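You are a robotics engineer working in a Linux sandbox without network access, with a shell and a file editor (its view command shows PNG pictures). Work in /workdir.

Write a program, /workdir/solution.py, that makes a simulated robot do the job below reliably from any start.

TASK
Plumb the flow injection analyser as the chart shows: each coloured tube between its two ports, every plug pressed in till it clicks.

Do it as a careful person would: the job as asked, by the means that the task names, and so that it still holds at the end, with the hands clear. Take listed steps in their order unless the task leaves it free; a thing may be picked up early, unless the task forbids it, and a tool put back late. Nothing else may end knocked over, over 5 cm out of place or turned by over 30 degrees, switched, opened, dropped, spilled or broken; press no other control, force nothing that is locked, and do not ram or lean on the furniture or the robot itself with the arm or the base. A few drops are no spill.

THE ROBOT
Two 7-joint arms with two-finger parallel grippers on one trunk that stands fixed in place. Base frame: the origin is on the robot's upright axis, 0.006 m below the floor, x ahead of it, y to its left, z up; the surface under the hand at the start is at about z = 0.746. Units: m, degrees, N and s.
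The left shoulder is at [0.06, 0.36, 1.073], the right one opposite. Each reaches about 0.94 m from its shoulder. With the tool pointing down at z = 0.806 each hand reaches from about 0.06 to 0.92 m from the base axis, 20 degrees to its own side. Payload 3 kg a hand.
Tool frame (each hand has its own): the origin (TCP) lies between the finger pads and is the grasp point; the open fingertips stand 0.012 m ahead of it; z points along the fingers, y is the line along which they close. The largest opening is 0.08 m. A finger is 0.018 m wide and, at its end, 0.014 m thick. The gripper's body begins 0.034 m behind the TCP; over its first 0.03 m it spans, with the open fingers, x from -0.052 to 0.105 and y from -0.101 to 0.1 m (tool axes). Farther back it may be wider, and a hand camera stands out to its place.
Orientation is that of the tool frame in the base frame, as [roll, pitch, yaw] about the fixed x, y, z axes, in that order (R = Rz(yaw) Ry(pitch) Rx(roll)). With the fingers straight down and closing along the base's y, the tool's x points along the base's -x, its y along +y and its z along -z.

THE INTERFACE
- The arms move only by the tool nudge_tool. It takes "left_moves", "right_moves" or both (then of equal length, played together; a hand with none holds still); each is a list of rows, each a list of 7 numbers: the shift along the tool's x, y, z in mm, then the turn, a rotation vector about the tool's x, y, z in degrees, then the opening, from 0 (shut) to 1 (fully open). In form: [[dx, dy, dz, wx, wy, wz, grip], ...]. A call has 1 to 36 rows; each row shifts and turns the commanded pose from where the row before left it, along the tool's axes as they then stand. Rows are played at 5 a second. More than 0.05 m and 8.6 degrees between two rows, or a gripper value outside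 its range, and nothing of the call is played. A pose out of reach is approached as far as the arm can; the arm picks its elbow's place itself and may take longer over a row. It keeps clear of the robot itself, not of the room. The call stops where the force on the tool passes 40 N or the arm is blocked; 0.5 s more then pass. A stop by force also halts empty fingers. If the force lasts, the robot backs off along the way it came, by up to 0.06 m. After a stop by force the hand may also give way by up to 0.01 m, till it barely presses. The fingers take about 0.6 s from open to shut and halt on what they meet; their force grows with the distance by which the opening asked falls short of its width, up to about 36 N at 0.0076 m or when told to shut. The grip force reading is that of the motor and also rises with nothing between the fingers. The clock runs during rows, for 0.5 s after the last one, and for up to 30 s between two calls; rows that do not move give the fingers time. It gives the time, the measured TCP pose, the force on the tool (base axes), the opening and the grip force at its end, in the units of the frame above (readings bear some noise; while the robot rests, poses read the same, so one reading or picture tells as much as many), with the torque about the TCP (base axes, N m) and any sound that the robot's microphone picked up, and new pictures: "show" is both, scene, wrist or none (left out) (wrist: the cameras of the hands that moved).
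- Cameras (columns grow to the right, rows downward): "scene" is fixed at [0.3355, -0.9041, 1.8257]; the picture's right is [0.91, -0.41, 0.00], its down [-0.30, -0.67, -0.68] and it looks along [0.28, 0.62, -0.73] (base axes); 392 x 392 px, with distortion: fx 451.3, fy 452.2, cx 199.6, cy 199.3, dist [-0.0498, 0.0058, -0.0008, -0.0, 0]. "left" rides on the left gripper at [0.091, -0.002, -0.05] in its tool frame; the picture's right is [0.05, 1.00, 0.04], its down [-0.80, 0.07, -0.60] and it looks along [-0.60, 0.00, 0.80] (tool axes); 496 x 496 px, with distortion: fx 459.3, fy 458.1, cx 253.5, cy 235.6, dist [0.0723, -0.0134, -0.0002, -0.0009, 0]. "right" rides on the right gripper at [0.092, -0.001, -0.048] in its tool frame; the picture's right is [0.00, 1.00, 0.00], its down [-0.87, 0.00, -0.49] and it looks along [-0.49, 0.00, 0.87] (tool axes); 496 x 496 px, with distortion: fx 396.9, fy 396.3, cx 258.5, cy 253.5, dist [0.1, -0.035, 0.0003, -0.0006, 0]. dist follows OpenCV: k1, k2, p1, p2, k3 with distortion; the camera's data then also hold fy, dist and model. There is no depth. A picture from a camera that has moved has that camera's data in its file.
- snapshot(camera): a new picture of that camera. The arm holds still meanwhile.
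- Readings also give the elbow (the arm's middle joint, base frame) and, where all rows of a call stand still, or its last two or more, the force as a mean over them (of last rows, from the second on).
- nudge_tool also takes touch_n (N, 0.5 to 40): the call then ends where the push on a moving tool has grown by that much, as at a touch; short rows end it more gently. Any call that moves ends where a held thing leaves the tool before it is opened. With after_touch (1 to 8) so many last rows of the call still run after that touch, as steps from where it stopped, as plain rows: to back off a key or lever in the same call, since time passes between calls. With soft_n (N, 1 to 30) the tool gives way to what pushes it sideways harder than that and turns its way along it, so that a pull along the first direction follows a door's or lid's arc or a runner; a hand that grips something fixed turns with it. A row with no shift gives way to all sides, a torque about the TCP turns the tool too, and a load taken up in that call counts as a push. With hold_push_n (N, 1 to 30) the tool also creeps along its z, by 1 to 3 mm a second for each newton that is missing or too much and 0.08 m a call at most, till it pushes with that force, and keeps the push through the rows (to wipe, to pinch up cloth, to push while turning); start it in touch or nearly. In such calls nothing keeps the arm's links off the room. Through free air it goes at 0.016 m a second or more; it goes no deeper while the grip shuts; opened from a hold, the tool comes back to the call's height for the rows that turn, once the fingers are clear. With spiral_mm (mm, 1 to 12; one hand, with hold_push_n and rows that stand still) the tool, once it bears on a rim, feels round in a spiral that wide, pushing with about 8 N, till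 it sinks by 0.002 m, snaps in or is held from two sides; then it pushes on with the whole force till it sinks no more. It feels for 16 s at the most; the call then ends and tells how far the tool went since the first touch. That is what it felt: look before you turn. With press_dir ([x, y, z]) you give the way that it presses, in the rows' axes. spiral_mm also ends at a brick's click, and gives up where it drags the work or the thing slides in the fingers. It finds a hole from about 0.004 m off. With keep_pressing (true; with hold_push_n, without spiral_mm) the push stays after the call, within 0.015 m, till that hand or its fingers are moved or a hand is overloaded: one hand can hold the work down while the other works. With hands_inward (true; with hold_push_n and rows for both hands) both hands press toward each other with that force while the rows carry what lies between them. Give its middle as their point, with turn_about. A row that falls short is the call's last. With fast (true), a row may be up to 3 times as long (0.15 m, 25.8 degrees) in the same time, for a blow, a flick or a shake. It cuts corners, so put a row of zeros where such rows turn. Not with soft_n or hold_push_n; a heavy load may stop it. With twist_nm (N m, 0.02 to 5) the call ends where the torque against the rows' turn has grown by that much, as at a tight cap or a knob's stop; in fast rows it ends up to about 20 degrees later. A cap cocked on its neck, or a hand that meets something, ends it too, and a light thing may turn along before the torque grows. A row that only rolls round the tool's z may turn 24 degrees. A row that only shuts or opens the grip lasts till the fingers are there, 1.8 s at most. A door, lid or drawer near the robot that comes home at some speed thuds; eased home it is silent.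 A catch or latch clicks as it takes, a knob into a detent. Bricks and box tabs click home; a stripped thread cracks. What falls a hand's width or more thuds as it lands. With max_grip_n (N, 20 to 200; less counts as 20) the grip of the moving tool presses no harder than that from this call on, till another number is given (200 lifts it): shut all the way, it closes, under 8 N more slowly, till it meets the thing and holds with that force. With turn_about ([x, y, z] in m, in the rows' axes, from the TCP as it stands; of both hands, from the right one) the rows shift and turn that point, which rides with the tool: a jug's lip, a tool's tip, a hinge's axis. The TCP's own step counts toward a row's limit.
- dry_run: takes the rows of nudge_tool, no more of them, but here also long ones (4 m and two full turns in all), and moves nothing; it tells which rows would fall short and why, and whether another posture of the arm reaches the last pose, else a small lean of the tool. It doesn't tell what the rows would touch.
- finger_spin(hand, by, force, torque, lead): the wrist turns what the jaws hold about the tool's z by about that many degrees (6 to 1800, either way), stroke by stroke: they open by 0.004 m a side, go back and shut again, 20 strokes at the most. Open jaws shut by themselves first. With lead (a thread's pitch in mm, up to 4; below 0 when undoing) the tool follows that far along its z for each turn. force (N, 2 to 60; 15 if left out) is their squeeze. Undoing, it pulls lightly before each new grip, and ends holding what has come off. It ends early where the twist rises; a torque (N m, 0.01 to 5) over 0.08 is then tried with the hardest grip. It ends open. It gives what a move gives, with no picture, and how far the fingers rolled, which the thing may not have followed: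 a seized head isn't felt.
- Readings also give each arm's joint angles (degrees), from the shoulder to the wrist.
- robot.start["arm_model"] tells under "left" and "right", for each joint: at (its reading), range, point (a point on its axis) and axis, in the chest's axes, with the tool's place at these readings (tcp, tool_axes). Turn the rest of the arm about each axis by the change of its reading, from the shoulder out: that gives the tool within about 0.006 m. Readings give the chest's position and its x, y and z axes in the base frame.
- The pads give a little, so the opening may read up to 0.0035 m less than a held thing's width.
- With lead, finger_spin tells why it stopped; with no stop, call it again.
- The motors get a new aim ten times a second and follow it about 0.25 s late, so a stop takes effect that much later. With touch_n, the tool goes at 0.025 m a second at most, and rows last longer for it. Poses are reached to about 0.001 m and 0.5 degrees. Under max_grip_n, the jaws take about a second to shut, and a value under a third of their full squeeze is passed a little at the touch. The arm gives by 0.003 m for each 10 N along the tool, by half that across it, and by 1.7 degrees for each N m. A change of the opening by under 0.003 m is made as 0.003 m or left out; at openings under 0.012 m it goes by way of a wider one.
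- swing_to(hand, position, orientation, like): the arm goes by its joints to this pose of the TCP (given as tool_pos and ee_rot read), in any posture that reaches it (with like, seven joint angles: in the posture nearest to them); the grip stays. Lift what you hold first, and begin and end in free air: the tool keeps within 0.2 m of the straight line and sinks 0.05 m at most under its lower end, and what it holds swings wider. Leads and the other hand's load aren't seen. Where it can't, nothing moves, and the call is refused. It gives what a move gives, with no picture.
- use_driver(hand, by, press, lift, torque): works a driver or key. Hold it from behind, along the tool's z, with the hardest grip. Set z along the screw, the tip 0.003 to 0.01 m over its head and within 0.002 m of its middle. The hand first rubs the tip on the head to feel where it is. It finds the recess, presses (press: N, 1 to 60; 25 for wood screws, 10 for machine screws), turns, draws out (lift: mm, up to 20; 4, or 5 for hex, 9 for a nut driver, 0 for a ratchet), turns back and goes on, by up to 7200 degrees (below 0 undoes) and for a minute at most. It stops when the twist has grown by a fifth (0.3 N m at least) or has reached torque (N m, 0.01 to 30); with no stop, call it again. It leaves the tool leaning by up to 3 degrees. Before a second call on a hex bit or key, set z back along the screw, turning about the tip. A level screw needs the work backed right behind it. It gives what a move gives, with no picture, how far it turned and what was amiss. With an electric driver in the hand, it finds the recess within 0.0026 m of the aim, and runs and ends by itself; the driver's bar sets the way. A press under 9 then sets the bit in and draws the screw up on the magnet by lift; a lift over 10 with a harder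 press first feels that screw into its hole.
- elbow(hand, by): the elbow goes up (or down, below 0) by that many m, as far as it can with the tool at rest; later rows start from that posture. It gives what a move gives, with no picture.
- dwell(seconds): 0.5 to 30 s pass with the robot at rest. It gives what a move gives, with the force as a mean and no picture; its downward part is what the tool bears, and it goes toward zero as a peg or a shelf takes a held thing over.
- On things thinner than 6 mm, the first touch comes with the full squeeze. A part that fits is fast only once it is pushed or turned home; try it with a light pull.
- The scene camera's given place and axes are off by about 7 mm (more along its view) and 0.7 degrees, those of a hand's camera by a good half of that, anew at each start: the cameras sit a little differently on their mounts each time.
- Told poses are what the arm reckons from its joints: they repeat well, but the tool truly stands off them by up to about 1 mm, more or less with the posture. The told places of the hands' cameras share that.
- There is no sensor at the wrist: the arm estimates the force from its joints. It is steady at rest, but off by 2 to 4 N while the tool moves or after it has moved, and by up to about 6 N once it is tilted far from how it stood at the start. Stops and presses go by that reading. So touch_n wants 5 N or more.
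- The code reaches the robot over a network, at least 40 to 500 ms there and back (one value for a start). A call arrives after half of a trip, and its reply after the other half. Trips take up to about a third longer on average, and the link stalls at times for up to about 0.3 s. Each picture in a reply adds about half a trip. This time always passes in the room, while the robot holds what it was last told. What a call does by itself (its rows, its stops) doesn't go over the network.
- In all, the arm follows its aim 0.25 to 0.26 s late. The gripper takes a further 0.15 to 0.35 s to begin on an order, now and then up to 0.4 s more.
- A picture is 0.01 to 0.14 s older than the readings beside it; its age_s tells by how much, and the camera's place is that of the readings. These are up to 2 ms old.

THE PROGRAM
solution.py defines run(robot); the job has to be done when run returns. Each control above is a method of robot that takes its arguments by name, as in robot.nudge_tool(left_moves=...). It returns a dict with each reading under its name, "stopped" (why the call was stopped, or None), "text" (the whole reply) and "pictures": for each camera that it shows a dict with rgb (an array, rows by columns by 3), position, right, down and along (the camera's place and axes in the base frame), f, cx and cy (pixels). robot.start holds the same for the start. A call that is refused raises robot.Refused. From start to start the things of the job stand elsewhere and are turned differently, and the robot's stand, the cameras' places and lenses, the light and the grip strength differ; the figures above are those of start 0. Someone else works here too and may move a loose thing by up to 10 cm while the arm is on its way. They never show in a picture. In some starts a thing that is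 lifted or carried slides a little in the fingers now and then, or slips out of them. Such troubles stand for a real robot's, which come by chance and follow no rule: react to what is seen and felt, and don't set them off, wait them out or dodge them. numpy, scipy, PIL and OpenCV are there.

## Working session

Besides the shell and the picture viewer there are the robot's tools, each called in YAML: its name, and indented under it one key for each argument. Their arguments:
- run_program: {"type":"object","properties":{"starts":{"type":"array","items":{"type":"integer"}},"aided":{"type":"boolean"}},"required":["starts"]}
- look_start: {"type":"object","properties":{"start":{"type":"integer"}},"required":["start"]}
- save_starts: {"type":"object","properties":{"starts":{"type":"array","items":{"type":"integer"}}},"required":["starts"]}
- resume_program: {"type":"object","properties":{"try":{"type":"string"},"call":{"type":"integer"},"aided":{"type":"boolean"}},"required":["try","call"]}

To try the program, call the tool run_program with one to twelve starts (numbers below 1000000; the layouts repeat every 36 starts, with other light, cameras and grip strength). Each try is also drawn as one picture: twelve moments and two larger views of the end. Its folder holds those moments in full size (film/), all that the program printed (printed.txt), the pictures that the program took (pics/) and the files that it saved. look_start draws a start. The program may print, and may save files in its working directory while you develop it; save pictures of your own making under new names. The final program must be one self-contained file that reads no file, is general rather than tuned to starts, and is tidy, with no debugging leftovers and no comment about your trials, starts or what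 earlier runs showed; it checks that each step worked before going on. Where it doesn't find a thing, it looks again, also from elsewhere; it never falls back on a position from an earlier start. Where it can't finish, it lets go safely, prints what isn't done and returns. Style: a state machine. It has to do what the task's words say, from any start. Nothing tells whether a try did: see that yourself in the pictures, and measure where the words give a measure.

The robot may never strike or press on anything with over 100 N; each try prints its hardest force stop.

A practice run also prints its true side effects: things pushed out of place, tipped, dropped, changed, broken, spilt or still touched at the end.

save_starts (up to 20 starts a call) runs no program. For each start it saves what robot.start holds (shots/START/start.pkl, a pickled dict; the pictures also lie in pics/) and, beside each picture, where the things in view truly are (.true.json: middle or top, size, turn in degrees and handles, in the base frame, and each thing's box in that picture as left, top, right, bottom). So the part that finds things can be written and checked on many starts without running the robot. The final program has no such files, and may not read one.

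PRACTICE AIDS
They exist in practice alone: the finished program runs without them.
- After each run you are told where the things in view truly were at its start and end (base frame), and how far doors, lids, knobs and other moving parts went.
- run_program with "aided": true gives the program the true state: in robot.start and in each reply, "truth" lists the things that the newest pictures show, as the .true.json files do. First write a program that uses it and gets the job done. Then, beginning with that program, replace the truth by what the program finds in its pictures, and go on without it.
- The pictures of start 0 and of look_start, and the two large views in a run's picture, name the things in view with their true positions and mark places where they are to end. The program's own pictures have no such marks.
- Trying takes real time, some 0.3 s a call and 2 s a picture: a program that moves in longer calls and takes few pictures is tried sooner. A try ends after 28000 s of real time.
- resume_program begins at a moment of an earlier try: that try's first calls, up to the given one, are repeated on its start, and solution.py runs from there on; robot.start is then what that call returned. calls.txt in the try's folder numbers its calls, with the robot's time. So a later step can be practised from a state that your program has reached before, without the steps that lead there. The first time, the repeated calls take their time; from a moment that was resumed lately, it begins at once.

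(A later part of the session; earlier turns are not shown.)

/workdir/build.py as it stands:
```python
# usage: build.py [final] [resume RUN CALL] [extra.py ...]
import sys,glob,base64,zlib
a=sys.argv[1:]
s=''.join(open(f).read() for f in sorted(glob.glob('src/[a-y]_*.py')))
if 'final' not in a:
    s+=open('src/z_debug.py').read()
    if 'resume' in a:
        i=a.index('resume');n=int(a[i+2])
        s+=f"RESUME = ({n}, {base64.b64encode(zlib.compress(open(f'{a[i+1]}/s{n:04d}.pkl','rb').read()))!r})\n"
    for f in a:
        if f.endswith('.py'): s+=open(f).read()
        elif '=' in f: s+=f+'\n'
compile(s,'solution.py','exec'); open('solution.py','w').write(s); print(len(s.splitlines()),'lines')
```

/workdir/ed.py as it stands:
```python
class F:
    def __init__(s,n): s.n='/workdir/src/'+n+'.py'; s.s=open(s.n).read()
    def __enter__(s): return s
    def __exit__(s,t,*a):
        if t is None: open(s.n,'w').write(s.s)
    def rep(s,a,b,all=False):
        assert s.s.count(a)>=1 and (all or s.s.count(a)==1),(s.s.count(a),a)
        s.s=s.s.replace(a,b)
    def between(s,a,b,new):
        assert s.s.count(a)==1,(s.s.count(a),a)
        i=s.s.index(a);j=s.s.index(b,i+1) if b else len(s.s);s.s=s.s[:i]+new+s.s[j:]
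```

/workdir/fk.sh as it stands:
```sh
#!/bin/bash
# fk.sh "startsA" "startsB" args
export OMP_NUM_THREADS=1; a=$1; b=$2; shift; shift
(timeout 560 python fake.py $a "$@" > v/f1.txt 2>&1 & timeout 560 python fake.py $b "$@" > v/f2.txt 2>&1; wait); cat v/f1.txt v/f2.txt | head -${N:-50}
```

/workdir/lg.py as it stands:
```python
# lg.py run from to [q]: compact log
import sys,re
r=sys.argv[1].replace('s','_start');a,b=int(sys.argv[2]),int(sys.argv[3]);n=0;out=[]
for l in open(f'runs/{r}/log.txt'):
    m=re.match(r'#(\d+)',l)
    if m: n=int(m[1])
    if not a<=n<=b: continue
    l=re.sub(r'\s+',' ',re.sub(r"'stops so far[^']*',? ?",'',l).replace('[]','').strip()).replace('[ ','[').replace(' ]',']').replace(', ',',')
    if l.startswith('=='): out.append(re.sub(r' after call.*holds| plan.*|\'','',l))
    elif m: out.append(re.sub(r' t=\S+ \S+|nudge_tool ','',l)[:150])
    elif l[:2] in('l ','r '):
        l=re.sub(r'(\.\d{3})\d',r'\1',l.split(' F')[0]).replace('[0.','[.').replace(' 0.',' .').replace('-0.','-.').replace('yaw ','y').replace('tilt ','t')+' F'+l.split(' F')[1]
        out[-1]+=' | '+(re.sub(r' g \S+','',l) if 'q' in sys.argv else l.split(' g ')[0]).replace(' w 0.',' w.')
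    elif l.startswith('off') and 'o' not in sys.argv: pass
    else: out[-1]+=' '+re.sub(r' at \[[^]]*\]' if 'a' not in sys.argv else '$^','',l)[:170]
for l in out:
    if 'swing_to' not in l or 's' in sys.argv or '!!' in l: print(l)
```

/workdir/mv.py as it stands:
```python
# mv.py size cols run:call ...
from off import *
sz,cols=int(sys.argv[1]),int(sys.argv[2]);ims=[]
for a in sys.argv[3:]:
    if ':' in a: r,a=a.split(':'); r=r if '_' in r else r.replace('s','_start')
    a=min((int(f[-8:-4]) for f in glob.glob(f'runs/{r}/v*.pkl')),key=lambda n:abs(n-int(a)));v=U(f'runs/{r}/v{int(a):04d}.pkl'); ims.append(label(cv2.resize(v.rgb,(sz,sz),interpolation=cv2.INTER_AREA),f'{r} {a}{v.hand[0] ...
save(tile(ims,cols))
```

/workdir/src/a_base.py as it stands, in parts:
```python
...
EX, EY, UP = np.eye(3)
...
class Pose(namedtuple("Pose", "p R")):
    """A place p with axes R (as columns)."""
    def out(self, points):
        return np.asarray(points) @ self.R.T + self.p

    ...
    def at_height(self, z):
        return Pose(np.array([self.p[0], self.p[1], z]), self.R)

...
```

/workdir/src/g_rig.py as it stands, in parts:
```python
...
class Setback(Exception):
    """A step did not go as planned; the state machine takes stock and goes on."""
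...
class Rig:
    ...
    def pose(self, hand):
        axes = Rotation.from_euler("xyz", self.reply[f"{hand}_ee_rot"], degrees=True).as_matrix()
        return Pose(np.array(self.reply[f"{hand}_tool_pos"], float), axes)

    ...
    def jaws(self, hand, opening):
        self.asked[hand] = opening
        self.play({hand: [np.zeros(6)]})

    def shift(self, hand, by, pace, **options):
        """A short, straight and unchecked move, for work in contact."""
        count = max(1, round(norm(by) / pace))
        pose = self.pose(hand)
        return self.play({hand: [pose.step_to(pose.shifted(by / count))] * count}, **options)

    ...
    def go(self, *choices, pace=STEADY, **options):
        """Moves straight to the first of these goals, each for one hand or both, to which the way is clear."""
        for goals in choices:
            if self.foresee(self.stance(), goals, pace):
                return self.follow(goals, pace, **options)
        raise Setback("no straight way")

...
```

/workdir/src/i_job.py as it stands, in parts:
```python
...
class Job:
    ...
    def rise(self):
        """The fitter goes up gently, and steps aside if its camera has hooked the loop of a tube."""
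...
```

View /workdir/v/a.png

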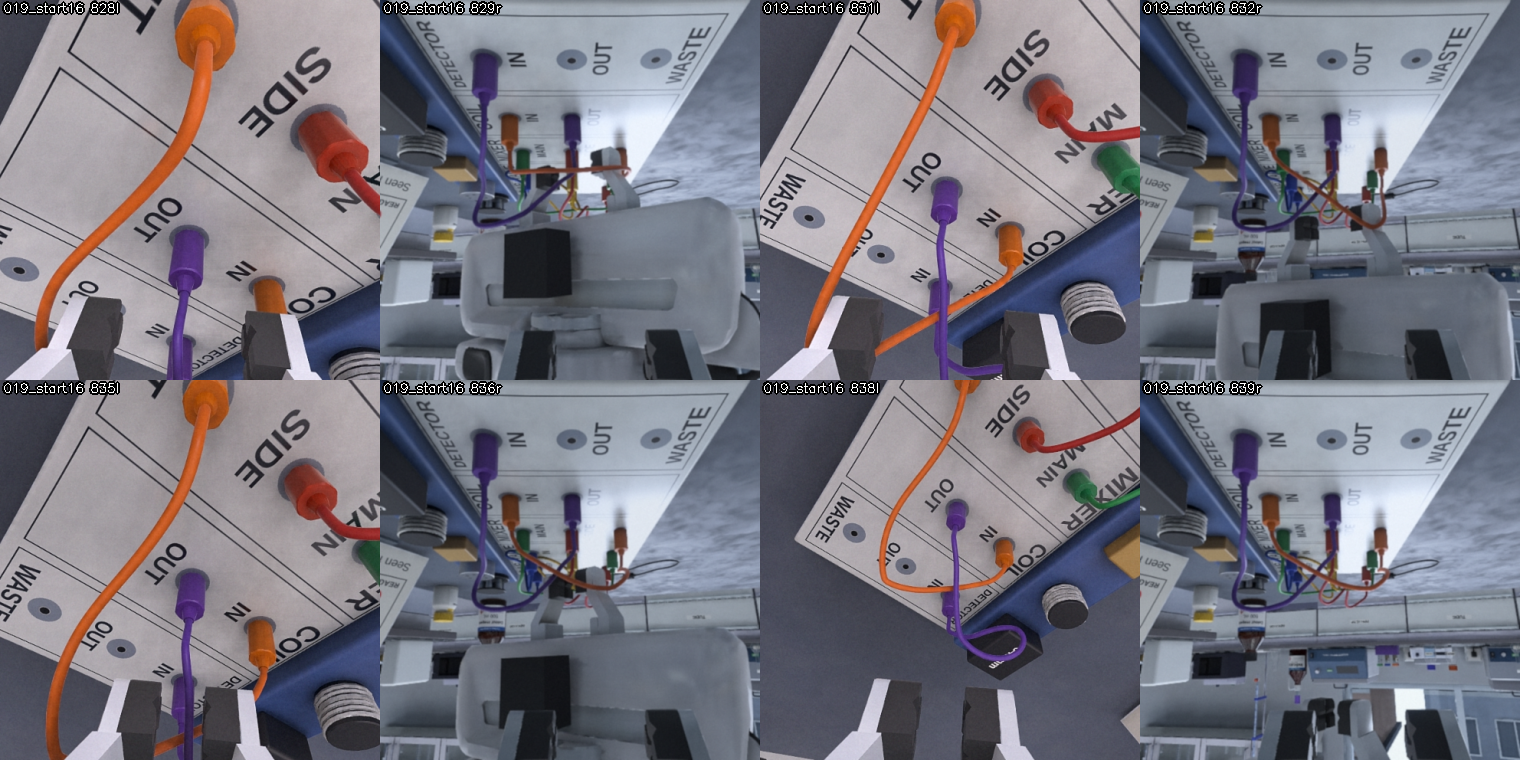

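```bash
cd /workdir && python - <<'E'
from ed import F
with F('i_job') as f:
    f.between('    def rise(self):','    # ------------------------------------------------------------ going back a step','''    def rise(self):
        """The fitter goes up gently. If the loop of a tube holds it, it sinks, narrows its jaws and steps aside."""
        rig, hand = self.rig, self.plan.fitter
        start = rig.pose(hand)
        for pull, x, y in ((8, 0.035, 0), (9, 0, 0), (10, 0.01, 0.025), (11, 0.01, -0.025), (13, -0.03, 0), (16, 0, 0)):
            with contextlib.suppress(Setback):
                rig.go(*({hand: rig.pose(hand).at_height(start.p[2] + lift)} for lift in (0.11, 0.07, 0.03, 0.0)),
                       touch_n=pull)
                return self.choose
            low = max(start.p[2], rig.pose(hand).p[2] - 0.025)
            rig.shift(hand, (low - rig.pose(hand).p[2]) * UP, 0.003)
            rig.jaws(hand, 0.014)
            with contextlib.suppress(Setback):
                rig.go(*({hand: Pose(start.out([part * x, part * y, 0]), start.R).at_height(low)} for part in (1, 0.5)),
                       touch_n=6)
        raise Setback("the hand is caught")

''')
E
sed -n '300,325p' src/i_job.py; python lg.py 015s11 55 66 | cut -c1-220; echo; python lg.py 015s14 243 254 q | cut -c1-260; echo; python lg.py 015s9 389 399 | cut -c1-260
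```

```text
        if self.colour is None:
            return self.inspect
        lowest = min((rig.pose(hand).p[2] for hand in self.holds), default=np.inf)
        if lowest < self.panel.z + 0.12 and not self.seated:
            with contextlib.suppress(Setback):
                rig.go({hand: rig.pose(hand).shifted(0.12 * UP) for hand in HANDS})
        if self.holds and max(self.streaks.values()) >= TRIES_A_STEP:
            self.streaks.clear()
            return self.put_down
        return self.choose

    # ------------------------------------------------------------ taking a tube up

    def grasps(self, witness, plugs):
        """Ways to take the lying tube, each as (cost, (what is gripped, hold))."""
        scale = self.panel.scale
        for plug in plugs:
            plug = levelled(plug)
            for slant, skew in itertools.product((10, 5, 0), (0, -15, 15)):
                hold = Hold("front", front_grip(slant, scale), TUBE_LENGTH)
                yield (10 - slant) / 15 + abs(skew) / 25, (plug.turned(EX, skew), hold)
            places = [(0.8, plug, "body", 0.006, TUBE_LENGTH)]
            places += [(2.5 + count / 25, place, "tube", 0.01, TUBE_LENGTH - 0.005 * (count + 2))
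                       for count, place in enumerate(trace_tube(witness, plug, 0.1))][3::2]
            for (cost, place, kind, depth, hang), slant, way, skew in itertools.product(
                    places, (0, 10, -15, 20, -30, -42), (0, 180), (0, -18, 18, -36, 36)):
#55 7 | r [.483 -.152 1.018] y85 t102.2 F[-3.6,-2.3,0.9] w.0403
#56 look right fit5 hang v[56,54] 0.86 [0.86 0.87] d=[0. 0. 0.] lean=[0. 0.] tilt 10.3 TRUE err [0.2 1.7 1.4] tilt 11
#57 5 | l [.494 -.000 1.239] y-90 t5.1 F[-2.8,0.6,0.6] w.0117 | r [.490 -.134 1.033] y74 t104.8 F[-1.6,-3.3,1.6] w.0403
#58 8 | r [.541 -.080 1.042] y74 t104.9 F[-4.2,-2.6,1.5] w.0403
#59 look right
#60 6 | r [.496 -.077 1.049] y74 t105.3 F[-3.4,-1.5,1.8] w.0403
#61 look right fit6 swung v[61,59] 0.82 [0.79 0.85] d=[0.8 0.1 1.1] lean=[-0. -0.1] tilt 10.1 TRUE err [-0.1 1. 0.2] tilt 11
#62 5 | r [.499 -.040 1.057] y74 t104.9 F[-3.7,-1.5,1.0] w.0403
#63 1 | r [.499 -.040 1.057] y74 t104.9 F[-3.4,-1.3,1.1] w.0117
== blue bring_first {left: (rear,[-0.0,-0.0,-10.4],-90),right: (front,[4.9,0.0,13.8],12)}
#64 7 | l [.503 .024 1.124] y-75 t2.6 F[-2.0,-0.5,0.6] w.0117 | r [.465 -.082 1.069] y74 t76.1 F[-3.5,-0.9,-0.8] w.0117
#65 7 | l [.511 .047 1.008] y-60 t.3 F[-0.1,0.9,2.3] w.0117 | r [.474 -.059 1.088] y74 t48.3 F[-3.2,-2.4,0.9] w.0117
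#66 8 | l [.659 -.028 .951] y-60 t.0 F[-1.0,0.4,0.2] w.0016 | r [.620 -.137 1.033] y74 t47.6 F[-6.0,-1.5,1.1] w.0117 !! blue,bring_first: the tube has slipped
== blue take_stock {left: (rear,[-0.0,-0.0,-10.4],-90),right: (front,[4.9,0.0,13.8],12)}

#243 2 to port [0.06 0.1 4.97] | l [.588 .060 .807] y-78 t1.6 F[0.0,-2.4,17.2] w.0122 q[24,33,5,115,-7,31,-44] dq 5
#244 2 ['heard: snap'] to port [0.06 0. 8.97] | l [.588 .060 .803] y-78 t1.6 F[0.7,-2.9,14.7] w.0122 q[24,34,5,115,-7,30,-44] dq 5
#245 3 to port [0.11 -0.06 8.97] | l [.588 .060 .803] y-78 t1.1 F[1.3,-2.3,-0.6] w.0122 q[24,34,5,115,-7,31,-44] dq 5
== yellow release {left: (rear,[-1.9,-1.3,-10.1],-90)}
#246 1 | l [.588 .060 .802] y-78 t1.1 F[0.5,-1.6,-0.7] w.0212 q[24,34,5,115,-7,31,-44] dq 5
#247 3 | l [.588 .061 .827] y-78 t1.1 F[0.5,-0.8,-1.3] w.0212 q[24,31,6,115,-6,34,-44] dq 4
#248 1 | l [.588 .060 .827] y-78 t1.1 F[0.4,-0.7,-1.3] w.0403 q[24,31,6,115,-6,34,-44] dq 4
#249 10 | l [.589 .061 .937] y-78 t1.1 F[-0.1,-0.4,-2.1] w.0403 q[19,19,11,114,-6,46,-45] dq 0
== yellow next_tube {}
== red pick {}
#250 4 ['right hand out of reach,approached as far as the arm can: row 1 (row 1: the arm would meet the other arm; short by 0.004 m and 0.0 degrees)'] | l [.588 .061 .937] y-78 t1.0 F[-0.1,-0.5,-2.0] w.0799 q[19,19,11,114,-6,46,-45] dq 0 | r [.548 -.040 .913] 
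== red take_stock {}
#251 dwell 0 {'seconds': 1.0}
#252 1 | r [.548 -.040 .913] y70 t39.3 F[-2.2,0.2,-0.3] w.0304 q[18,15,17,130,80,19,-112] dq 7
#253 8 | r [.531 -.087 .976] y70 t39.3 F[0.0,1.3,-0.3] w.0304 q[15,1,14,138,71,26,-103] dq 7
#254 1 | l [.588 .061 .937] y-78 t1.0 F[-0.2,-0.4,-2.0] w.0799 q[19,19,11,114,-6,46,-45] dq 0

#389 2 to port [-0.45 -0.06 3.77] | l [.664 .135 .813] y-79 t1.8 F[-0.7,1.8,15.9] w.0121
#390 2 to port [-0.48 -0. 4.46] | l [.664 .135 .812] y-79 t2.1 F[1.9,1.8,18.7] w.0121
#391 2 to port [-0.43 -0.01 7.06] | l [.664 .135 .810] y-79 t2.2 F[2.8,1.9,17.1] w.0121
#392 2 ['heard: snap'] to port [-0.18 -0.2 8.56] | l [.663 .135 .808] y-79 t2.1 F[1.5,1.6,18.5] w.0121
#393 4 to port [-0.19 -0.21 8.57] | l [.664 .135 .808] y-79 t1.7 F[1.5,1.2,2.4] w.0121
== red release {left: (rear,[1.8,-0.3,-10.8],-88)}
#394 1 | l [.663 .135 .809] y-79 t1.7 F[0.0,-0.8,-0.3] w.0211
#395 3 | l [.663 .135 .833] y-79 t1.7 F[0.2,-0.5,-1.2] w.0211
#396 1 | l [.663 .135 .833] y-79 t1.7 F[0.1,-0.6,-1.3] w.0401
#397 10 | l [.663 .135 .942] y-79 t1.7 F[-0.9,-0.1,-1.0] w.0401
== red next_tube {}
== green pick {}
#398 4 | l [.663 .135 .944] y-79 t1.7 F[-1.0,-0.2,-1.1] w.08 | r [.609 .004 .943] y70 t41.0 F[-3.4,-0.8,-1.0] w.03
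#399 14 | l [.675 .317 .972] y-107 t20.9 F[-0.8,-1.6,-0.5] w.08 | r [.5 -.358 1.115] y40 t.4 F[-1.3,0.4,0.3] w.03
```

```bash
cd /workdir && python lg.py 015s9 400 412 | cut -c1-260; python lg.py 015s9 786 796 | cut -c1-200;  python mv.py 400 4 015s9:$(grep "look" runs/015_start9/log.txt | awk '{print substr($1,2)}' | awk '$1>399 && $1<421' | tr '\n' ' ')
```

```text
#400 look left fit39 lying v[400] 1.07 [0.78] d=[0. 0. 0.] lean=[-0. 0.] tilt 94.4 TRUE err [1.4 -0.1 -0.1] tilt 90 fit40 lying v[400] 1.05 [0.76] d=[0. 0. 0.] lean=[0. -0.] tilt 84.9 TRUE err [0.6 -0.3 -0.3] tilt 90
#401 14 | l [.718 .302 .934] y-183 t9.8 F[-1.1,-0.8,-0.5] w.0245
#402 7 | l [.718 .301 .802] y-183 t10.1 F[0.3,-0.1,1.2] w.0245
#403 look left fit41 locate v[403,400] 0.84 [0.96 0.74] d=[0.5 0.3 0.2] lean=[6.4 -2.6] tilt 91.3 TRUE err [0.9 -0.6 0.4] tilt 90
#404 6 | l [.720 .303 .767] y-181 t9.7 F[-1.8,3.6,10.8] w.0238
#405 13 {'touch_n': 6} ["stopped in row 5 (left hand): the force on the tool changed by as much as was asked; the commanded pose now lies on the row's | l [.720 .303 .767] y-181 t9.8 F[-0.3,-0.4,1.6] w.0244
#406 1 | l [.718 .303 .767] y-181 t9.9 F[-0.6,0.2,1.1] w.0245
#407 1 | l [.719 .302 .768] y-181 t9.9 F[0.7,0.3,2.5] w.0 !! green,pick: the jaws closed to 0.0 mm
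== green take_stock {}
#408 dwell 0 {'seconds': 1.0}
#409 1 | l [.719 .303 .767] y-181 t9.9 F[-0.1,-0.4,3.0] w.0299
#410 8 | l [.733 .303 .846] y-181 t9.9 F[0.0,0.1,-0.8] w.03
#411 1 | r [.500 -.358 1.115] y40 t.4 F[-1.9,-0.4,0.2] w.03
== green pick {}
#412 6 | l [.733 .302 .944] y-181 t9.9 F[-0.1,0.7,-0.9] w.08 | r [.500 -.358 1.115] y40 t.4 F[-1.9,-0.6,-0.4] w.03
#786 2 to port [0.25 -0.21 4.43] | r [.669 -.132 .811] y75 t.4 F[-4.9,-1.1,19.5] w.0122
#787 2 ['heard: snap'] to port [0.18 -0.09 7.73] | r [.669 -.133 .808] y75 t.6 F[-2.4,-0.3,17.0] w.0122
#788 3 to port [0.27 -0.06 8.13] | r [.670 -.132 .808] y75 t.4 F[-1.9,-0.9,0.6] w.0122
== black release {right: (rear,[-1.1,0.1,-9.9],-90),left: (front,[4.9,0.0,14.0],12)}
#789 1 | r [.67 -.132 .808] y75 t.4 F[-2.7,-1.1,0.1] w.0212
#790 3 | r [.670 -.133 .831] y75 t.4 F[-2.2,-0.8,-0.4] w.0212
#791 1 | r [.670 -.133 .832] y75 t.3 F[-1.6,-0.6,-0.6] w.0402
#792 10 ['heard: thud','stopped in row 10 (left hand): the held thing left the tool; the commanded pose is now the measured one'] | r [.670 -.133 .943] y75 t.0 F[-3.5,-1.4,-0.3] w.0402 !! black,releas
== black take_stock {left: (front,[4.9,0.0,14.0],12)}
#793 dwell 0 {'seconds': 1.0}
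#794 1 | l [.598 -.045 .908] y-54 t47.7 F[-3.0,-0.5,1.6] w.03
#795 8 | l [.585 .012 .962] y-54 t47.7 F[-1.6,-2.6,0.7] w.03
#796 1 | r [.670 -.133 .943] y75 t.1 F[-2.3,-0.9,-0.6] w.0402
```

View /workdir/v/a.png

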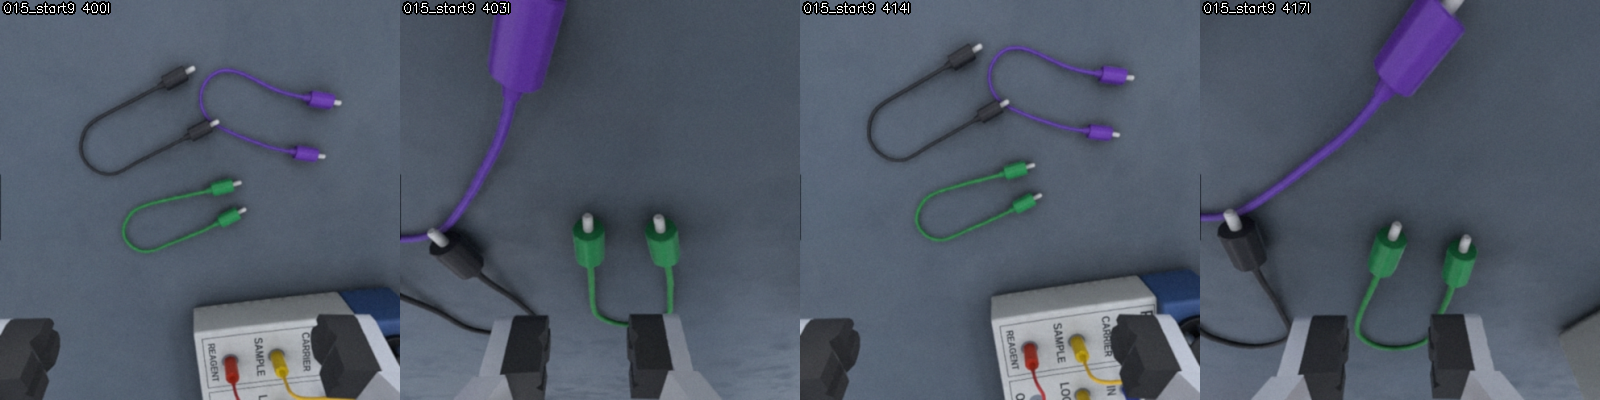

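```bash
cd /workdir && cat fs.sh; timeout 550 ./fs.sh "0 1" "3 5" cross=0.1 slip=0.04 max=12 | cut -c1-200; python build.py; cp -r src old/src_020
```

```text
./fk.sh "$@" > /dev/null; for f in v/f1.txt v/f2.txt; do python - $f <<'P'
import sys,re
s=None
for l in open(sys.argv[1]):
    if 'sim' in l: s=l.split()[0]; d=re.findall(r"'dev': (\d+)",l); (int(d[0])>15 or 'badswing' in l) and print(l.strip())
    elif 'Error' in l or 'File' in l: print(l.rstrip())
    else:
        for m in re.finditer(r'(\S+ +\S+ +\S+ +)?![^!]*!',l):
            if 'has turned' not in m.group(0): print(s,l.split()[0],m.group(0)[:140])
P
done | head -${N:-40}
1 blu ~slip se PK !the tube can't be reac[360][([0.15, -0.18, -0.04], -82), ([0.13, -0.11, -0.04], 78)]!
1 blu !the tube can't be reac[360][([0.15, -0.18, -0.04], -82), ([0.13, -0.11, -0.04], 78)]!
1 blu !the tube can't be reac[360][([0.15, -0.18, -0.04], -82), ([0.13, -0.11, -0.04], 78)]!
1 blu !the tube can't be reac[360][([0.15, -0.18, -0.04], -82), ([0.13, -0.11, -0.04], 78)]!
2160 lines
```

run_program:
  starts: [0,1,2,3,15,17,18,19,20,21,22,23]
  aided: true

```text
start 0: the program ran to its end; ended at 1376 s after 929 calls; force stops 0; side effects: none; picture: runs/020_start0/film.png
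truly, at the start (base frame, m): blue tube middle [0.691, -0.354, 0.749]; blue luer plug middle [0.749, -0.358, 0.753], turned -92.0 degrees; blue luer plug middle [0.747, -0.406, 0.753], turned -92.0 degrees; yellow tube middle [0.58, -0.353, 0.749]; yellow luer plug middle [0.63, -0.316, 0.753], turned -57.0 degrees; yellow luer plug middle [0.656, -0.356, 0.753], turned -57.0 degrees; red tube middle [0.84, 0.169, 0.749]; red luer plug middle [0.885, 0.226, 0.753], turned -59.0 degrees; red luer plug middle [0.911, 0.185, 0.753], turned -59.0 degrees; green tube middle [0.481, 0.158, 0.749]; green luer plug middle [0.525, 0.216, 0.753], turned -57.0 degrees; green luer plug middle [0.551, 0.175, 0.753], turned -57.0 degrees; orange tube middle [0.488, -0.363, 0.749]; orange luer plug middle [0.559, -0.379, 0.753], turned -123.0 degrees; orange luer plug middle [0.533, -0.42, 0.753], turned -123.0 degrees; purple tube middle [0.797, 0.292, 0.749]
truly, at the end (base frame, m): blue tube middle [0.779, 0.024, 0.844]; blue luer plug middle [0.74, 0.012, 0.8], turned 94.0 degrees; blue luer plug middle [0.763, 0.077, 0.8], turned 37.0 degrees; yellow tube middle [0.735, 0.043, 0.843]; yellow luer plug middle [0.694, 0.028, 0.8], turned 117.0 degrees; yellow luer plug middle [0.716, 0.093, 0.8], turned 34.0 degrees; red tube middle [0.696, 0.038, 0.837]; red luer plug middle [0.671, -0.036, 0.8], turned -168.0 degrees; red luer plug middle [0.67, 0.109, 0.801], turned 72.0 degrees; green tube middle [0.708, 0.01, 0.839]; green luer plug middle [0.718, -0.053, 0.801], turned 147.0 degrees; green luer plug middle [0.648, 0.044, 0.8], turned 14.0 degrees; orange tube middle [0.685, -0.058, 0.838]; orange luer plug middle [0.695, -0.117, 0.8], turned 112.0 degrees; orange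 luer plug middle [0.625, -0.021, 0.8], turned -28.0 degrees; purple tube middle [0.635, -0.168, 0.846]
all tubes are plumbed (1 setbacks)

start 1: the program ran to its end; ended at 1479 s after 889 calls; force stops 0; side effects: none; picture: runs/020_start1/film.png
truly, at the start (base frame, m): blue tube middle [0.783, -0.067, 0.743]; blue luer plug middle [0.837, -0.014, 0.747], turned -75.0 degrees; blue luer plug middle [0.849, -0.06, 0.747], turned -75.0 degrees; yellow tube middle [0.531, -0.194, 0.743]; yellow luer plug middle [0.59, -0.153, 0.747], turned -75.0 degrees; yellow luer plug middle [0.602, -0.199, 0.747], turned -75.0 degrees; red tube middle [0.66, 0.432, 0.743]; red luer plug middle [0.732, 0.426, 0.747], turned -115.0 degrees; red luer plug middle [0.712, 0.382, 0.747], turned -115.0 degrees; green tube middle [0.548, 0.38, 0.743]; green luer plug middle [0.616, 0.405, 0.747], turned -90.0 degrees; green luer plug middle [0.616, 0.357, 0.747], turned -90.0 degrees; orange tube middle [0.643, -0.096, 0.743]; orange luer plug middle [0.714, -0.098, 0.747], turned -111.0 degrees; orange luer plug middle [0.697, -0.143, 0.747], turned -111.0 degrees; purple tube middle [0.734, 0.38, 0.743]
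truly, at the end (base frame, m): blue tube middle [0.712, 0.216, 0.835]; blue luer plug middle [0.681, 0.258, 0.795], turned 172.0 degrees; blue luer plug middle [0.681, 0.191, 0.795], turned -46.0 degrees; yellow tube middle [0.668, 0.225, 0.819]; yellow luer plug middle [0.633, 0.191, 0.794], turned -175.0 degrees; yellow luer plug middle [0.633, 0.259, 0.795], turned 39.0 degrees; red tube middle [0.603, 0.189, 0.82]; red luer plug middle [0.585, 0.259, 0.794], turned 152.0 degrees; red luer plug middle [0.632, 0.123, 0.795], turned 35.0 degrees; green tube middle [0.653, 0.18, 0.829]; green luer plug middle [0.68, 0.123, 0.794], turned 161.0 degrees; green luer plug middle [0.584, 0.191, 0.794], turned 44.0 degrees; orange tube middle [0.625, 0.096, 0.832]; orange luer plug middle [0.68, 0.055, 0.794], turned 34.0 degrees; orange luer plug middle [0.584, 0.124, 0.794], turned 134.0 degrees; purple tube middle [0.665, 0.034, 0.855]
all tubes are plumbed (2 setbacks)

start 2: the program ran to its end; ended at 1389 s after 866 calls; force stops 0; side effects: none; picture: runs/020_start2/film.png
truly, at the start (base frame, m): blue tube middle [0.668, -0.386, 0.749]; blue luer plug middle [0.72, -0.403, 0.753], turned -122.0 degrees; blue luer plug middle [0.695, -0.444, 0.753], turned -122.0 degrees; yellow tube middle [0.574, -0.368, 0.749]; yellow luer plug middle [0.645, -0.354, 0.753], turned -99.0 degrees; yellow luer plug middle [0.638, -0.402, 0.753], turned -99.0 degrees; red tube middle [0.752, 0.113, 0.749]; red luer plug middle [0.801, 0.166, 0.753], turned -62.0 degrees; red luer plug middle [0.823, 0.124, 0.753], turned -62.0 degrees; green tube middle [0.556, 0.157, 0.749]; green luer plug middle [0.623, 0.184, 0.753], turned -88.0 degrees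; green luer plug middle [0.625, 0.136, 0.753], turned -88.0 degrees; orange tube middle [0.433, -0.463, 0.749]; orange luer plug middle [0.492, -0.422, 0.753], turned -75.0 degrees; orange luer plug middle [0.504, -0.468, 0.753], turned -75.0 degrees; purple tube middle [0.728, 0.244, 0.749]
truly, at the end (base frame, m): blue tube middle [0.728, -0.037, 0.847]; blue luer plug middle [0.695, -0.058, 0.8], turned 73.0 degrees; blue luer plug middle [0.713, 0.006, 0.8], turned 56.0 degrees; yellow tube middle [0.648, 0.013, 0.824]; yellow luer plug middle [0.649, -0.045, 0.799], turned 53.0 degrees; yellow luer plug middle [0.667, 0.019, 0.8], turned -121.0 degrees; red tube middle [0.653, -0.037, 0.829]; red luer plug middle [0.631, -0.109, 0.8], turned 147.0 degrees; red luer plug middle [0.621, 0.031, 0.8], turned 23.0 degrees; green tube middle [0.666, -0.061, 0.838]; green luer plug middle [0.677, -0.122, 0.801], turned 151.0 degrees; green luer plug middle [0.603, -0.033, 0.8], turned 25.0 degrees; orange tube middle [0.607, -0.164, 0.818]; orange luer plug middle [0.586, -0.097, 0.8], turned 36.0 degrees; orange luer plug middle [0.659, -0.187, 0.801], turned 139.0 degrees; purple tube middle [0.661, -0.204, 0.83]
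all tubes are plumbed (0 setbacks)

start 3: the program ran to its end; ended at 1329 s after 896 calls; force stops 0; side effects: none; picture: runs/020_start3/film.png
truly, at the start (base frame, m): blue tube middle [0.648, -0.345, 0.738]; blue luer plug middle [0.719, -0.338, 0.741], turned -105.0 degrees; blue luer plug middle [0.707, -0.385, 0.741], turned -105.0 degrees; yellow tube middle [0.437, -0.234, 0.738]; yellow luer plug middle [0.48, -0.177, 0.741], turned -57.0 degrees; yellow luer plug middle [0.506, -0.217, 0.741], turned -57.0 degrees; red tube middle [0.747, 0.168, 0.738]; red luer plug middle [0.809, 0.203, 0.741], turned -80.0 degrees; red luer plug middle [0.817, 0.155, 0.741], turned -80.0 degrees; green tube middle [0.545, 0.19, 0.738]; green luer plug middle [0.6, 0.237, 0.741], turned -69.0 degrees; green luer plug middle [0.617, 0.192, 0.741], turned -69.0 degrees; orange tube middle [0.494, -0.312, 0.738]; orange luer plug middle [0.565, -0.31, 0.741], turned -108.0 degrees; orange luer plug middle [0.55, -0.356, 0.741], turned -108.0 degrees; purple tube middle [0.75, 0.312, 0.738]
truly, at the end (base frame, m): blue tube middle [0.777, 0.014, 0.814]; blue luer plug middle [0.744, -0.024, 0.787], turned 157.0 degrees; blue luer plug middle [0.736, 0.041, 0.787], turned 67.0 degrees; yellow tube middle [0.73, 0.001, 0.82]; yellow luer plug middle [0.697, -0.03, 0.787], turned 155.0 degrees; yellow luer plug middle [0.69, 0.035, 0.787], turned 39.0 degrees; red tube middle [0.692, -0.024, 0.819]; red luer plug middle [0.705, -0.094, 0.787], turned 155.0 degrees; red luer plug middle [0.644, 0.03, 0.787], turned -89.0 degrees; green tube middle [0.715, -0.038, 0.831]; green luer plug middle [0.651, -0.035, 0.787], turned -38.0 degrees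; green luer plug middle [0.751, -0.089, 0.787], turned 133.0 degrees; orange tube middle [0.727, -0.109, 0.829]; orange luer plug middle [0.758, -0.154, 0.787], turned 112.0 degrees; orange luer plug middle [0.659, -0.1, 0.787], turned 11.0 degrees; purple tube middle [0.725, -0.21, 0.799]
all tubes are plumbed (0 setbacks)

start 15: the program ran to its end; ended at 1684 s after 890 calls; force stops 0; side effects: none; picture: runs/020_start15/film.png
truly, at the start (base frame, m): blue tube middle [0.84, -0.225, 0.734]; blue luer plug middle [0.902, -0.19, 0.738], turned -80.0 degrees; blue luer plug middle [0.91, -0.237, 0.738], turned -80.0 degrees; yellow tube middle [0.487, -0.26, 0.734]; yellow luer plug middle [0.557, -0.245, 0.738], turned -98.0 degrees; yellow luer plug middle [0.55, -0.293, 0.738], turned -98.0 degrees; red tube middle [0.686, 0.222, 0.734]; red luer plug middle [0.74, 0.269, 0.738], turned -69.0 degrees; red luer plug middle [0.757, 0.224, 0.738], turned -69.0 degrees; green tube middle [0.552, 0.236, 0.734]; green luer plug middle [0.623, 0.228, 0.738], turned -116.0 degrees; green luer plug middle [0.602, 0.185, 0.738], turned -116.0 degrees; orange tube middle [0.553, -0.392, 0.734]; orange luer plug middle [0.623, -0.379, 0.738], turned -99.0 degrees; orange luer plug middle [0.615, -0.426, 0.738], turned -99.0 degrees; purple tube middle [0.773, 0.352, 0.734]
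truly, at the end (base frame, m): blue tube middle [0.653, 0.101, 0.82]; blue luer plug middle [0.657, 0.113, 0.783], turned 14.0 degrees; blue luer plug middle [0.66, 0.048, 0.783], turned 111.0 degrees; yellow tube middle [0.648, 0.079, 0.819]; yellow luer plug middle [0.614, 0.046, 0.783], turned 159.0 degrees; yellow luer plug middle [0.611, 0.111, 0.783], turned 40.0 degrees; red tube middle [0.617, 0.054, 0.816]; red luer plug middle [0.617, -0.019, 0.783], turned 149.0 degrees; red luer plug middle [0.565, 0.108, 0.784], turned 28.0 degrees; green tube middle [0.635, 0.037, 0.818]; green luer plug middle [0.663, -0.017, 0.783], turned 162.0 degrees; green luer plug middle [0.568, 0.044, 0.783], turned 45.0 degrees; orange tube middle [0.604, -0.08, 0.824]; orange luer plug middle [0.571, -0.021, 0.783], turned 67.0 degrees; orange luer plug middle [0.666, -0.081, 0.783], turned 18.0 degrees; purple tube middle [0.656, -0.099, 0.795]
all tubes are plumbed (0 setbacks)

start 17: the program ran to its end; ended at 1281 s after 846 calls; force stops 0; side effects: none; picture: runs/020_start17/film.png
truly, at the start (base frame, m): blue tube middle [0.657, -0.186, 0.751]; blue luer plug middle [0.726, -0.163, 0.755], turned -91.0 degrees; blue luer plug middle [0.725, -0.211, 0.755], turned -91.0 degrees; yellow tube middle [0.498, -0.094, 0.751]; yellow luer plug middle [0.57, -0.091, 0.755], turned -107.0 degrees; yellow luer plug middle [0.556, -0.137, 0.755], turned -107.0 degrees; red tube middle [0.788, 0.383, 0.751]; red luer plug middle [0.859, 0.373, 0.755], turned -117.0 degrees; red luer plug middle [0.837, 0.331, 0.755], turned -117.0 degrees; green tube middle [0.481, 0.324, 0.751]; green luer plug middle [0.529, 0.377, 0.755], turned -62.0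 degrees; green luer plug middle [0.552, 0.335, 0.755], turned -62.0 degrees; orange tube middle [0.456, -0.233, 0.751]; orange luer plug middle [0.507, -0.183, 0.755], turned -65.0 degrees; orange luer plug middle [0.527, -0.227, 0.755], turned -65.0 degrees; purple tube middle [0.801, 0.46, 0.751]
truly, at the end (base frame, m): blue tube middle [0.791, 0.227, 0.831]; blue luer plug middle [0.753, 0.192, 0.802], turned 152.0 degrees; blue luer plug middle [0.755, 0.259, 0.802], turned 67.0 degrees; yellow tube middle [0.741, 0.224, 0.837]; yellow luer plug middle [0.705, 0.193, 0.802], turned 147.0 degrees; yellow luer plug middle [0.707, 0.261, 0.801], turned 39.0 degrees; red tube middle [0.691, 0.191, 0.841]; red luer plug middle [0.702, 0.127, 0.802], turned 109.0 degrees; red luer plug middle [0.659, 0.262, 0.801], turned 158.0 degrees; green tube middle [0.693, 0.136, 0.828]; green luer plug middle [0.657, 0.195, 0.801], turned 109.0 degrees; green luer plug middle [0.75, 0.125, 0.801], turned 53.0 degrees; orange tube middle [0.698, 0.087, 0.838]; orange luer plug middle [0.748, 0.058, 0.801], turned 21.0 degrees; orange luer plug middle [0.654, 0.128, 0.802], turned -178.0 degrees; purple tube middle [0.732, 0.036, 0.854]
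all tubes are plumbed (0 setbacks)

start 18: the program ran to its end; ended at 1562 s after 886 calls; force stops 0; side effects: none; picture: runs/020_start18/film.png
truly, at the start (base frame, m): blue tube middle [0.712, -0.323, 0.737]; blue luer plug middle [0.77, -0.28, 0.74], turned -73.0 degrees; blue luer plug middle [0.784, -0.326, 0.74], turned -73.0 degrees; yellow tube middle [0.54, -0.269, 0.737]; yellow luer plug middle [0.608, -0.244, 0.74], turned -89.0 degrees; yellow luer plug middle [0.608, -0.292, 0.74], turned -89.0 degrees; red tube middle [0.759, 0.244, 0.737]; red luer plug middle [0.834, 0.252, 0.74], turned -109.0 degrees; red luer plug middle [0.818, 0.206, 0.74], turned -109.0 degrees; green tube middle [0.534, 0.232, 0.737]; green luer plug middle [0.602, 0.257, 0.74], turned -90.0 degrees; green luer plug middle [0.602, 0.209, 0.74], turned -90.0 degrees; orange tube middle [0.586, -0.425, 0.737]; orange luer plug middle [0.623, -0.364, 0.74], turned -51.0 degrees; orange luer plug middle [0.653, -0.401, 0.74], turned -51.0 degrees; purple tube middle [0.664, 0.295, 0.737]
truly, at the end (base frame, m): blue tube middle [0.737, 0.071, 0.83]; blue luer plug middle [0.701, 0.117, 0.788], turned 33.0 degrees; blue luer plug middle [0.714, 0.05, 0.788], turned -112.0 degrees; yellow tube middle [0.694, 0.077, 0.812]; yellow luer plug middle [0.666, 0.04, 0.788], turned 168.0 degrees; yellow luer plug middle [0.653, 0.107, 0.789], turned 42.0 degrees; red tube middle [0.635, 0.027, 0.819]; red luer plug middle [0.606, 0.098, 0.789], turned 133.0 degrees; red luer plug middle [0.679, -0.026, 0.788], turned 49.0 degrees; green tube middle [0.691, 0.031, 0.823]; green luer plug middle [0.727, -0.017, 0.788], turned 126.0 degrees;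 green luer plug middle [0.619, 0.031, 0.788], turned 46.0 degrees; orange tube middle [0.677, -0.058, 0.827]; orange luer plug middle [0.631, -0.036, 0.788], turned 6.0 degrees; orange luer plug middle [0.74, -0.084, 0.789], turned 156.0 degrees; purple tube middle [0.751, -0.102, 0.825]
all tubes are plumbed (1 setbacks)

start 19: the program ran to its end; ended at 1549 s after 997 calls; force stops 0; side effects: none; picture: runs/020_start19/film.png
truly, at the start (base frame, m): blue tube middle [0.678, -0.342, 0.742]; blue luer plug middle [0.729, -0.292, 0.746], turned -65.0 degrees; blue luer plug middle [0.75, -0.335, 0.746], turned -65.0 degrees; yellow tube middle [0.456, -0.283, 0.742]; yellow luer plug middle [0.5, -0.226, 0.746], turned -58.0 degrees; yellow luer plug middle [0.526, -0.267, 0.746], turned -57.0 degrees; red tube middle [0.755, 0.179, 0.742]; red luer plug middle [0.803, 0.188, 0.746], turned -69.0 degrees; red luer plug middle [0.82, 0.143, 0.746], turned -69.0 degrees; green tube middle [0.529, 0.238, 0.742]; green luer plug middle [0.59, 0.277, 0.746], turned -78.0 degrees; green luer plug middle [0.6, 0.23, 0.746], turned -78.0 degrees; orange tube middle [0.554, -0.266, 0.742]; orange luer plug middle [0.61, -0.217, 0.746], turned -95.0 degrees; orange luer plug middle [0.606, -0.265, 0.746], turned -95.0 degrees; purple tube middle [0.624, 0.352, 0.742]
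truly, at the end (base frame, m): blue tube middle [0.673, 0.099, 0.839]; blue luer plug middle [0.644, 0.144, 0.792], turned 46.0 degrees; blue luer plug middle [0.64, 0.077, 0.792], turned -110.0 degrees; yellow tube middle [0.63, 0.11, 0.819]; yellow luer plug middle [0.592, 0.08, 0.792], turned 161.0 degrees; yellow luer plug middle [0.596, 0.147, 0.792], turned 41.0 degrees; red tube middle [0.568, 0.092, 0.825]; red luer plug middle [0.549, 0.149, 0.793], turned -72.0 degrees; red luer plug middle [0.588, 0.013, 0.792], turned 38.0 degrees; green tube middle [0.611, 0.069, 0.828]; green luer plug middle [0.636, 0.01, 0.793], turned 167.0 degrees; green luer plug middle [0.545, 0.083, 0.792], turned 42.0 degrees; orange tube middle [0.58, -0.022, 0.834]; orange luer plug middle [0.632, -0.057, 0.793], turned -14.0 degrees; orange luer plug middle [0.54, 0.016, 0.793], turned 140.0 degrees; purple tube middle [0.59, -0.108, 0.813]
all tubes are plumbed (3 setbacks)

start 20: the program ran to its end; ended at 1349 s after 908 calls; force stops 0; side effects: none; picture: runs/020_start20/film.png
truly, at the start (base frame, m): blue tube middle [0.759, -0.408, 0.751]; blue luer plug middle [0.827, -0.384, 0.754], turned -90.0 degrees; blue luer plug middle [0.828, -0.432, 0.754], turned -90.0 degrees; yellow tube middle [0.565, -0.372, 0.751]; yellow luer plug middle [0.635, -0.389, 0.754], turned -123.0 degrees; yellow luer plug middle [0.609, -0.429, 0.754], turned -123.0 degrees; red tube middle [0.767, 0.123, 0.751]; red luer plug middle [0.838, 0.136, 0.754], turned -99.0 degrees; red luer plug middle [0.831, 0.089, 0.754], turned -99.0 degrees; green tube middle [0.563, 0.093, 0.751]; green luer plug middle [0.606, 0.151, 0.754], turned -57.0 degrees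; green luer plug middle [0.633, 0.11, 0.754], turned -57.0 degrees; orange tube middle [0.573, -0.566, 0.751]; orange luer plug middle [0.626, -0.517, 0.754], turned -67.0 degrees; orange luer plug middle [0.644, -0.562, 0.754], turned -67.0 degrees; purple tube middle [0.722, 0.302, 0.751]
truly, at the end (base frame, m): blue tube middle [0.781, -0.018, 0.842]; blue luer plug middle [0.759, 0.003, 0.801], turned 75.0 degrees; blue luer plug middle [0.76, -0.064, 0.801], turned 101.0 degrees; yellow tube middle [0.747, -0.032, 0.838]; yellow luer plug middle [0.712, -0.064, 0.801], turned 160.0 degrees; yellow luer plug middle [0.711, 0.003, 0.801], turned 45.0 degrees; red tube middle [0.704, -0.053, 0.835]; red luer plug middle [0.713, -0.131, 0.801], turned 40.0 degrees; red luer plug middle [0.663, 0.002, 0.801], turned 61.0 degrees; green tube middle [0.732, -0.075, 0.841]; green luer plug middle [0.761, -0.131, 0.801], turned 166.0 degrees; green luer plug middle [0.664, -0.065, 0.802], turned 64.0 degrees; orange tube middle [0.697, -0.173, 0.834]; orange luer plug middle [0.664, -0.132, 0.801], turned 21.0 degrees; orange luer plug middle [0.762, -0.199, 0.802], turned 172.0 degrees; purple tube middle [0.746, -0.209, 0.851]
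all tubes are plumbed (2 setbacks)

start 21: the program ran to its end; ended at 1231 s after 806 calls; force stops 0; side effects: none; picture: runs/020_start21/film.png
truly, at the start (base frame, m): blue tube middle [0.654, -0.354, 0.751]; blue luer plug middle [0.725, -0.359, 0.755], turned -113.0 degrees; blue luer plug middle [0.706, -0.403, 0.755], turned -113.0 degrees; yellow tube middle [0.51, -0.368, 0.751]; yellow luer plug middle [0.575, -0.339, 0.755], turned -86.0 degrees; yellow luer plug middle [0.579, -0.387, 0.755], turned -86.0 degrees; red tube middle [0.711, 0.146, 0.751]; red luer plug middle [0.779, 0.168, 0.755], turned -99.0 degrees; red luer plug middle [0.772, 0.121, 0.755], turned -99.0 degrees; green tube middle [0.616, 0.189, 0.751]; green luer plug middle [0.687, 0.18, 0.755], turned -117.0 degrees; green luer plug middle [0.665, 0.137, 0.755], turned -117.0 degrees; orange tube middle [0.449, -0.41, 0.751]; orange luer plug middle [0.521, -0.416, 0.755], turned -115.0 degrees; orange luer plug middle [0.5, -0.459, 0.755], turned -115.0 degrees; purple tube middle [0.762, 0.209, 0.751]
truly, at the end (base frame, m): blue tube middle [0.749, -0.023, 0.828]; blue luer plug middle [0.712, -0.057, 0.8], turned 146.0 degrees; blue luer plug middle [0.712, 0.008, 0.8], turned 66.0 degrees; yellow tube middle [0.701, -0.026, 0.827]; yellow luer plug middle [0.666, -0.057, 0.801], turned 161.0 degrees; yellow luer plug middle [0.665, 0.008, 0.801], turned 39.0 degrees; red tube middle [0.67, -0.049, 0.829]; red luer plug middle [0.666, -0.122, 0.801], turned 146.0 degrees; red luer plug middle [0.619, 0.007, 0.8], turned 29.0 degrees; green tube middle [0.687, -0.067, 0.834]; green luer plug middle [0.713, -0.122, 0.801], turned 164.0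 degrees; green luer plug middle [0.619, -0.058, 0.801], turned 43.0 degrees; orange tube middle [0.684, -0.135, 0.838]; orange luer plug middle [0.713, -0.188, 0.8], turned 142.0 degrees; orange luer plug middle [0.62, -0.123, 0.8], turned -15.0 degrees; purple tube middle [0.719, -0.203, 0.84]
all tubes are plumbed (0 setbacks)

start 22: the program ran to its end; ended at 1688 s after 926 calls; force stops 0; side effects: none; picture: runs/020_start22/film.png
truly, at the start (base frame, m): blue tube middle [0.801, -0.319, 0.735]; blue luer plug middle [0.845, -0.261, 0.739], turned -56.0 degrees; blue luer plug middle [0.871, -0.301, 0.739], turned -56.0 degrees; yellow tube middle [0.682, -0.293, 0.735]; yellow luer plug middle [0.736, -0.244, 0.739], turned -68.0 degrees; yellow luer plug middle [0.754, -0.289, 0.739], turned -68.0 degrees; red tube middle [0.854, 0.296, 0.735]; red luer plug middle [0.926, 0.292, 0.739], turned -113.0 degrees; red luer plug middle [0.907, 0.248, 0.739], turned -113.0 degrees; green tube middle [0.571, 0.219, 0.735]; green luer plug middle [0.623, 0.269, 0.739], turned -66.0 degrees; green luer plug middle [0.643, 0.226, 0.739], turned -66.0 degrees; orange tube middle [0.751, -0.442, 0.735]; orange luer plug middle [0.805, -0.394, 0.739], turned -68.0 degrees; orange luer plug middle [0.823, -0.439, 0.739], turned -68.0 degrees; purple tube middle [0.856, 0.41, 0.735]
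truly, at the end (base frame, m): blue tube middle [0.816, 0.068, 0.826]; blue luer plug middle [0.794, 0.117, 0.787], turned 108.0 degrees; blue luer plug middle [0.798, 0.05, 0.786], turned 62.0 degrees; yellow tube middle [0.782, 0.078, 0.825]; yellow luer plug middle [0.75, 0.046, 0.786], turned 140.0 degrees; yellow luer plug middle [0.745, 0.114, 0.786], turned 40.0 degrees; red tube middle [0.738, 0.048, 0.827]; red luer plug middle [0.697, 0.111, 0.786], turned -58.0 degrees; red luer plug middle [0.754, -0.021, 0.786], turned 126.0 degrees; green tube middle [0.75, 0.013, 0.83]; green luer plug middle [0.701, 0.043, 0.786], turned 152.0 degrees; green luer plug middle [0.803, -0.018, 0.786], turned -110.0 degrees; orange tube middle [0.743, -0.063, 0.816]; orange luer plug middle [0.706, -0.025, 0.786], turned 14.0 degrees; orange luer plug middle [0.807, -0.086, 0.787], turned 160.0 degrees; purple tube middle [0.782, -0.11, 0.805]
all tubes are plumbed (0 setbacks)

start 23: the program ran to its end; ended at 1565 s after 1015 calls; force stops 0; side effects: none; picture: runs/020_start23/film.png
truly, at the start (base frame, m): blue tube middle [0.731, -0.33, 0.735]; blue luer plug middle [0.79, -0.288, 0.739], turned -73.0 degrees; blue luer plug middle [0.804, -0.334, 0.739], turned -73.0 degrees; yellow tube middle [0.471, -0.275, 0.735]; yellow luer plug middle [0.523, -0.226, 0.739], turned -66.0 degrees; yellow luer plug middle [0.542, -0.27, 0.739], turned -66.0 degrees; red tube middle [0.678, 0.202, 0.735]; red luer plug middle [0.747, 0.224, 0.739], turned -92.0 degrees; red luer plug middle [0.746, 0.176, 0.739], turned -92.0 degrees; green tube middle [0.554, 0.236, 0.735]; green luer plug middle [0.624, 0.263, 0.739], turned -85.0 degrees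; green luer plug middle [0.619, 0.22, 0.739], turned -81.0 degrees; orange tube middle [0.551, -0.397, 0.735]; orange luer plug middle [0.601, -0.346, 0.739], turned -64.0 degrees; orange luer plug middle [0.622, -0.389, 0.739], turned -64.0 degrees; purple tube middle [0.748, 0.329, 0.735]
truly, at the end (base frame, m): blue tube middle [0.733, 0.06, 0.816]; blue luer plug middle [0.697, 0.029, 0.787], turned 166.0 degrees; blue luer plug middle [0.698, 0.097, 0.787], turned 29.0 degrees; yellow tube middle [0.645, 0.05, 0.799]; yellow luer plug middle [0.649, 0.098, 0.787], turned 51.0 degrees; yellow luer plug middle [0.648, 0.03, 0.787], turned 70.0 degrees; red tube middle [0.623, 0.022, 0.814]; red luer plug middle [0.6, 0.098, 0.787], turned 98.0 degrees; red luer plug middle [0.647, -0.038, 0.787], turned 133.0 degrees; green tube middle [0.668, 0.018, 0.82]; green luer plug middle [0.696, -0.039, 0.788], turned 161.0 degrees; green luer plug middle [0.6, 0.03, 0.788], turned 34.0 degrees; orange tube middle [0.639, -0.087, 0.814]; orange luer plug middle [0.696, -0.108, 0.787], turned 150.0 degrees; orange luer plug middle [0.599, -0.038, 0.787], turned 158.0 degrees; purple tube middle [0.679, -0.14, 0.806]
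all tubes are plumbed (3 setbacks)
```

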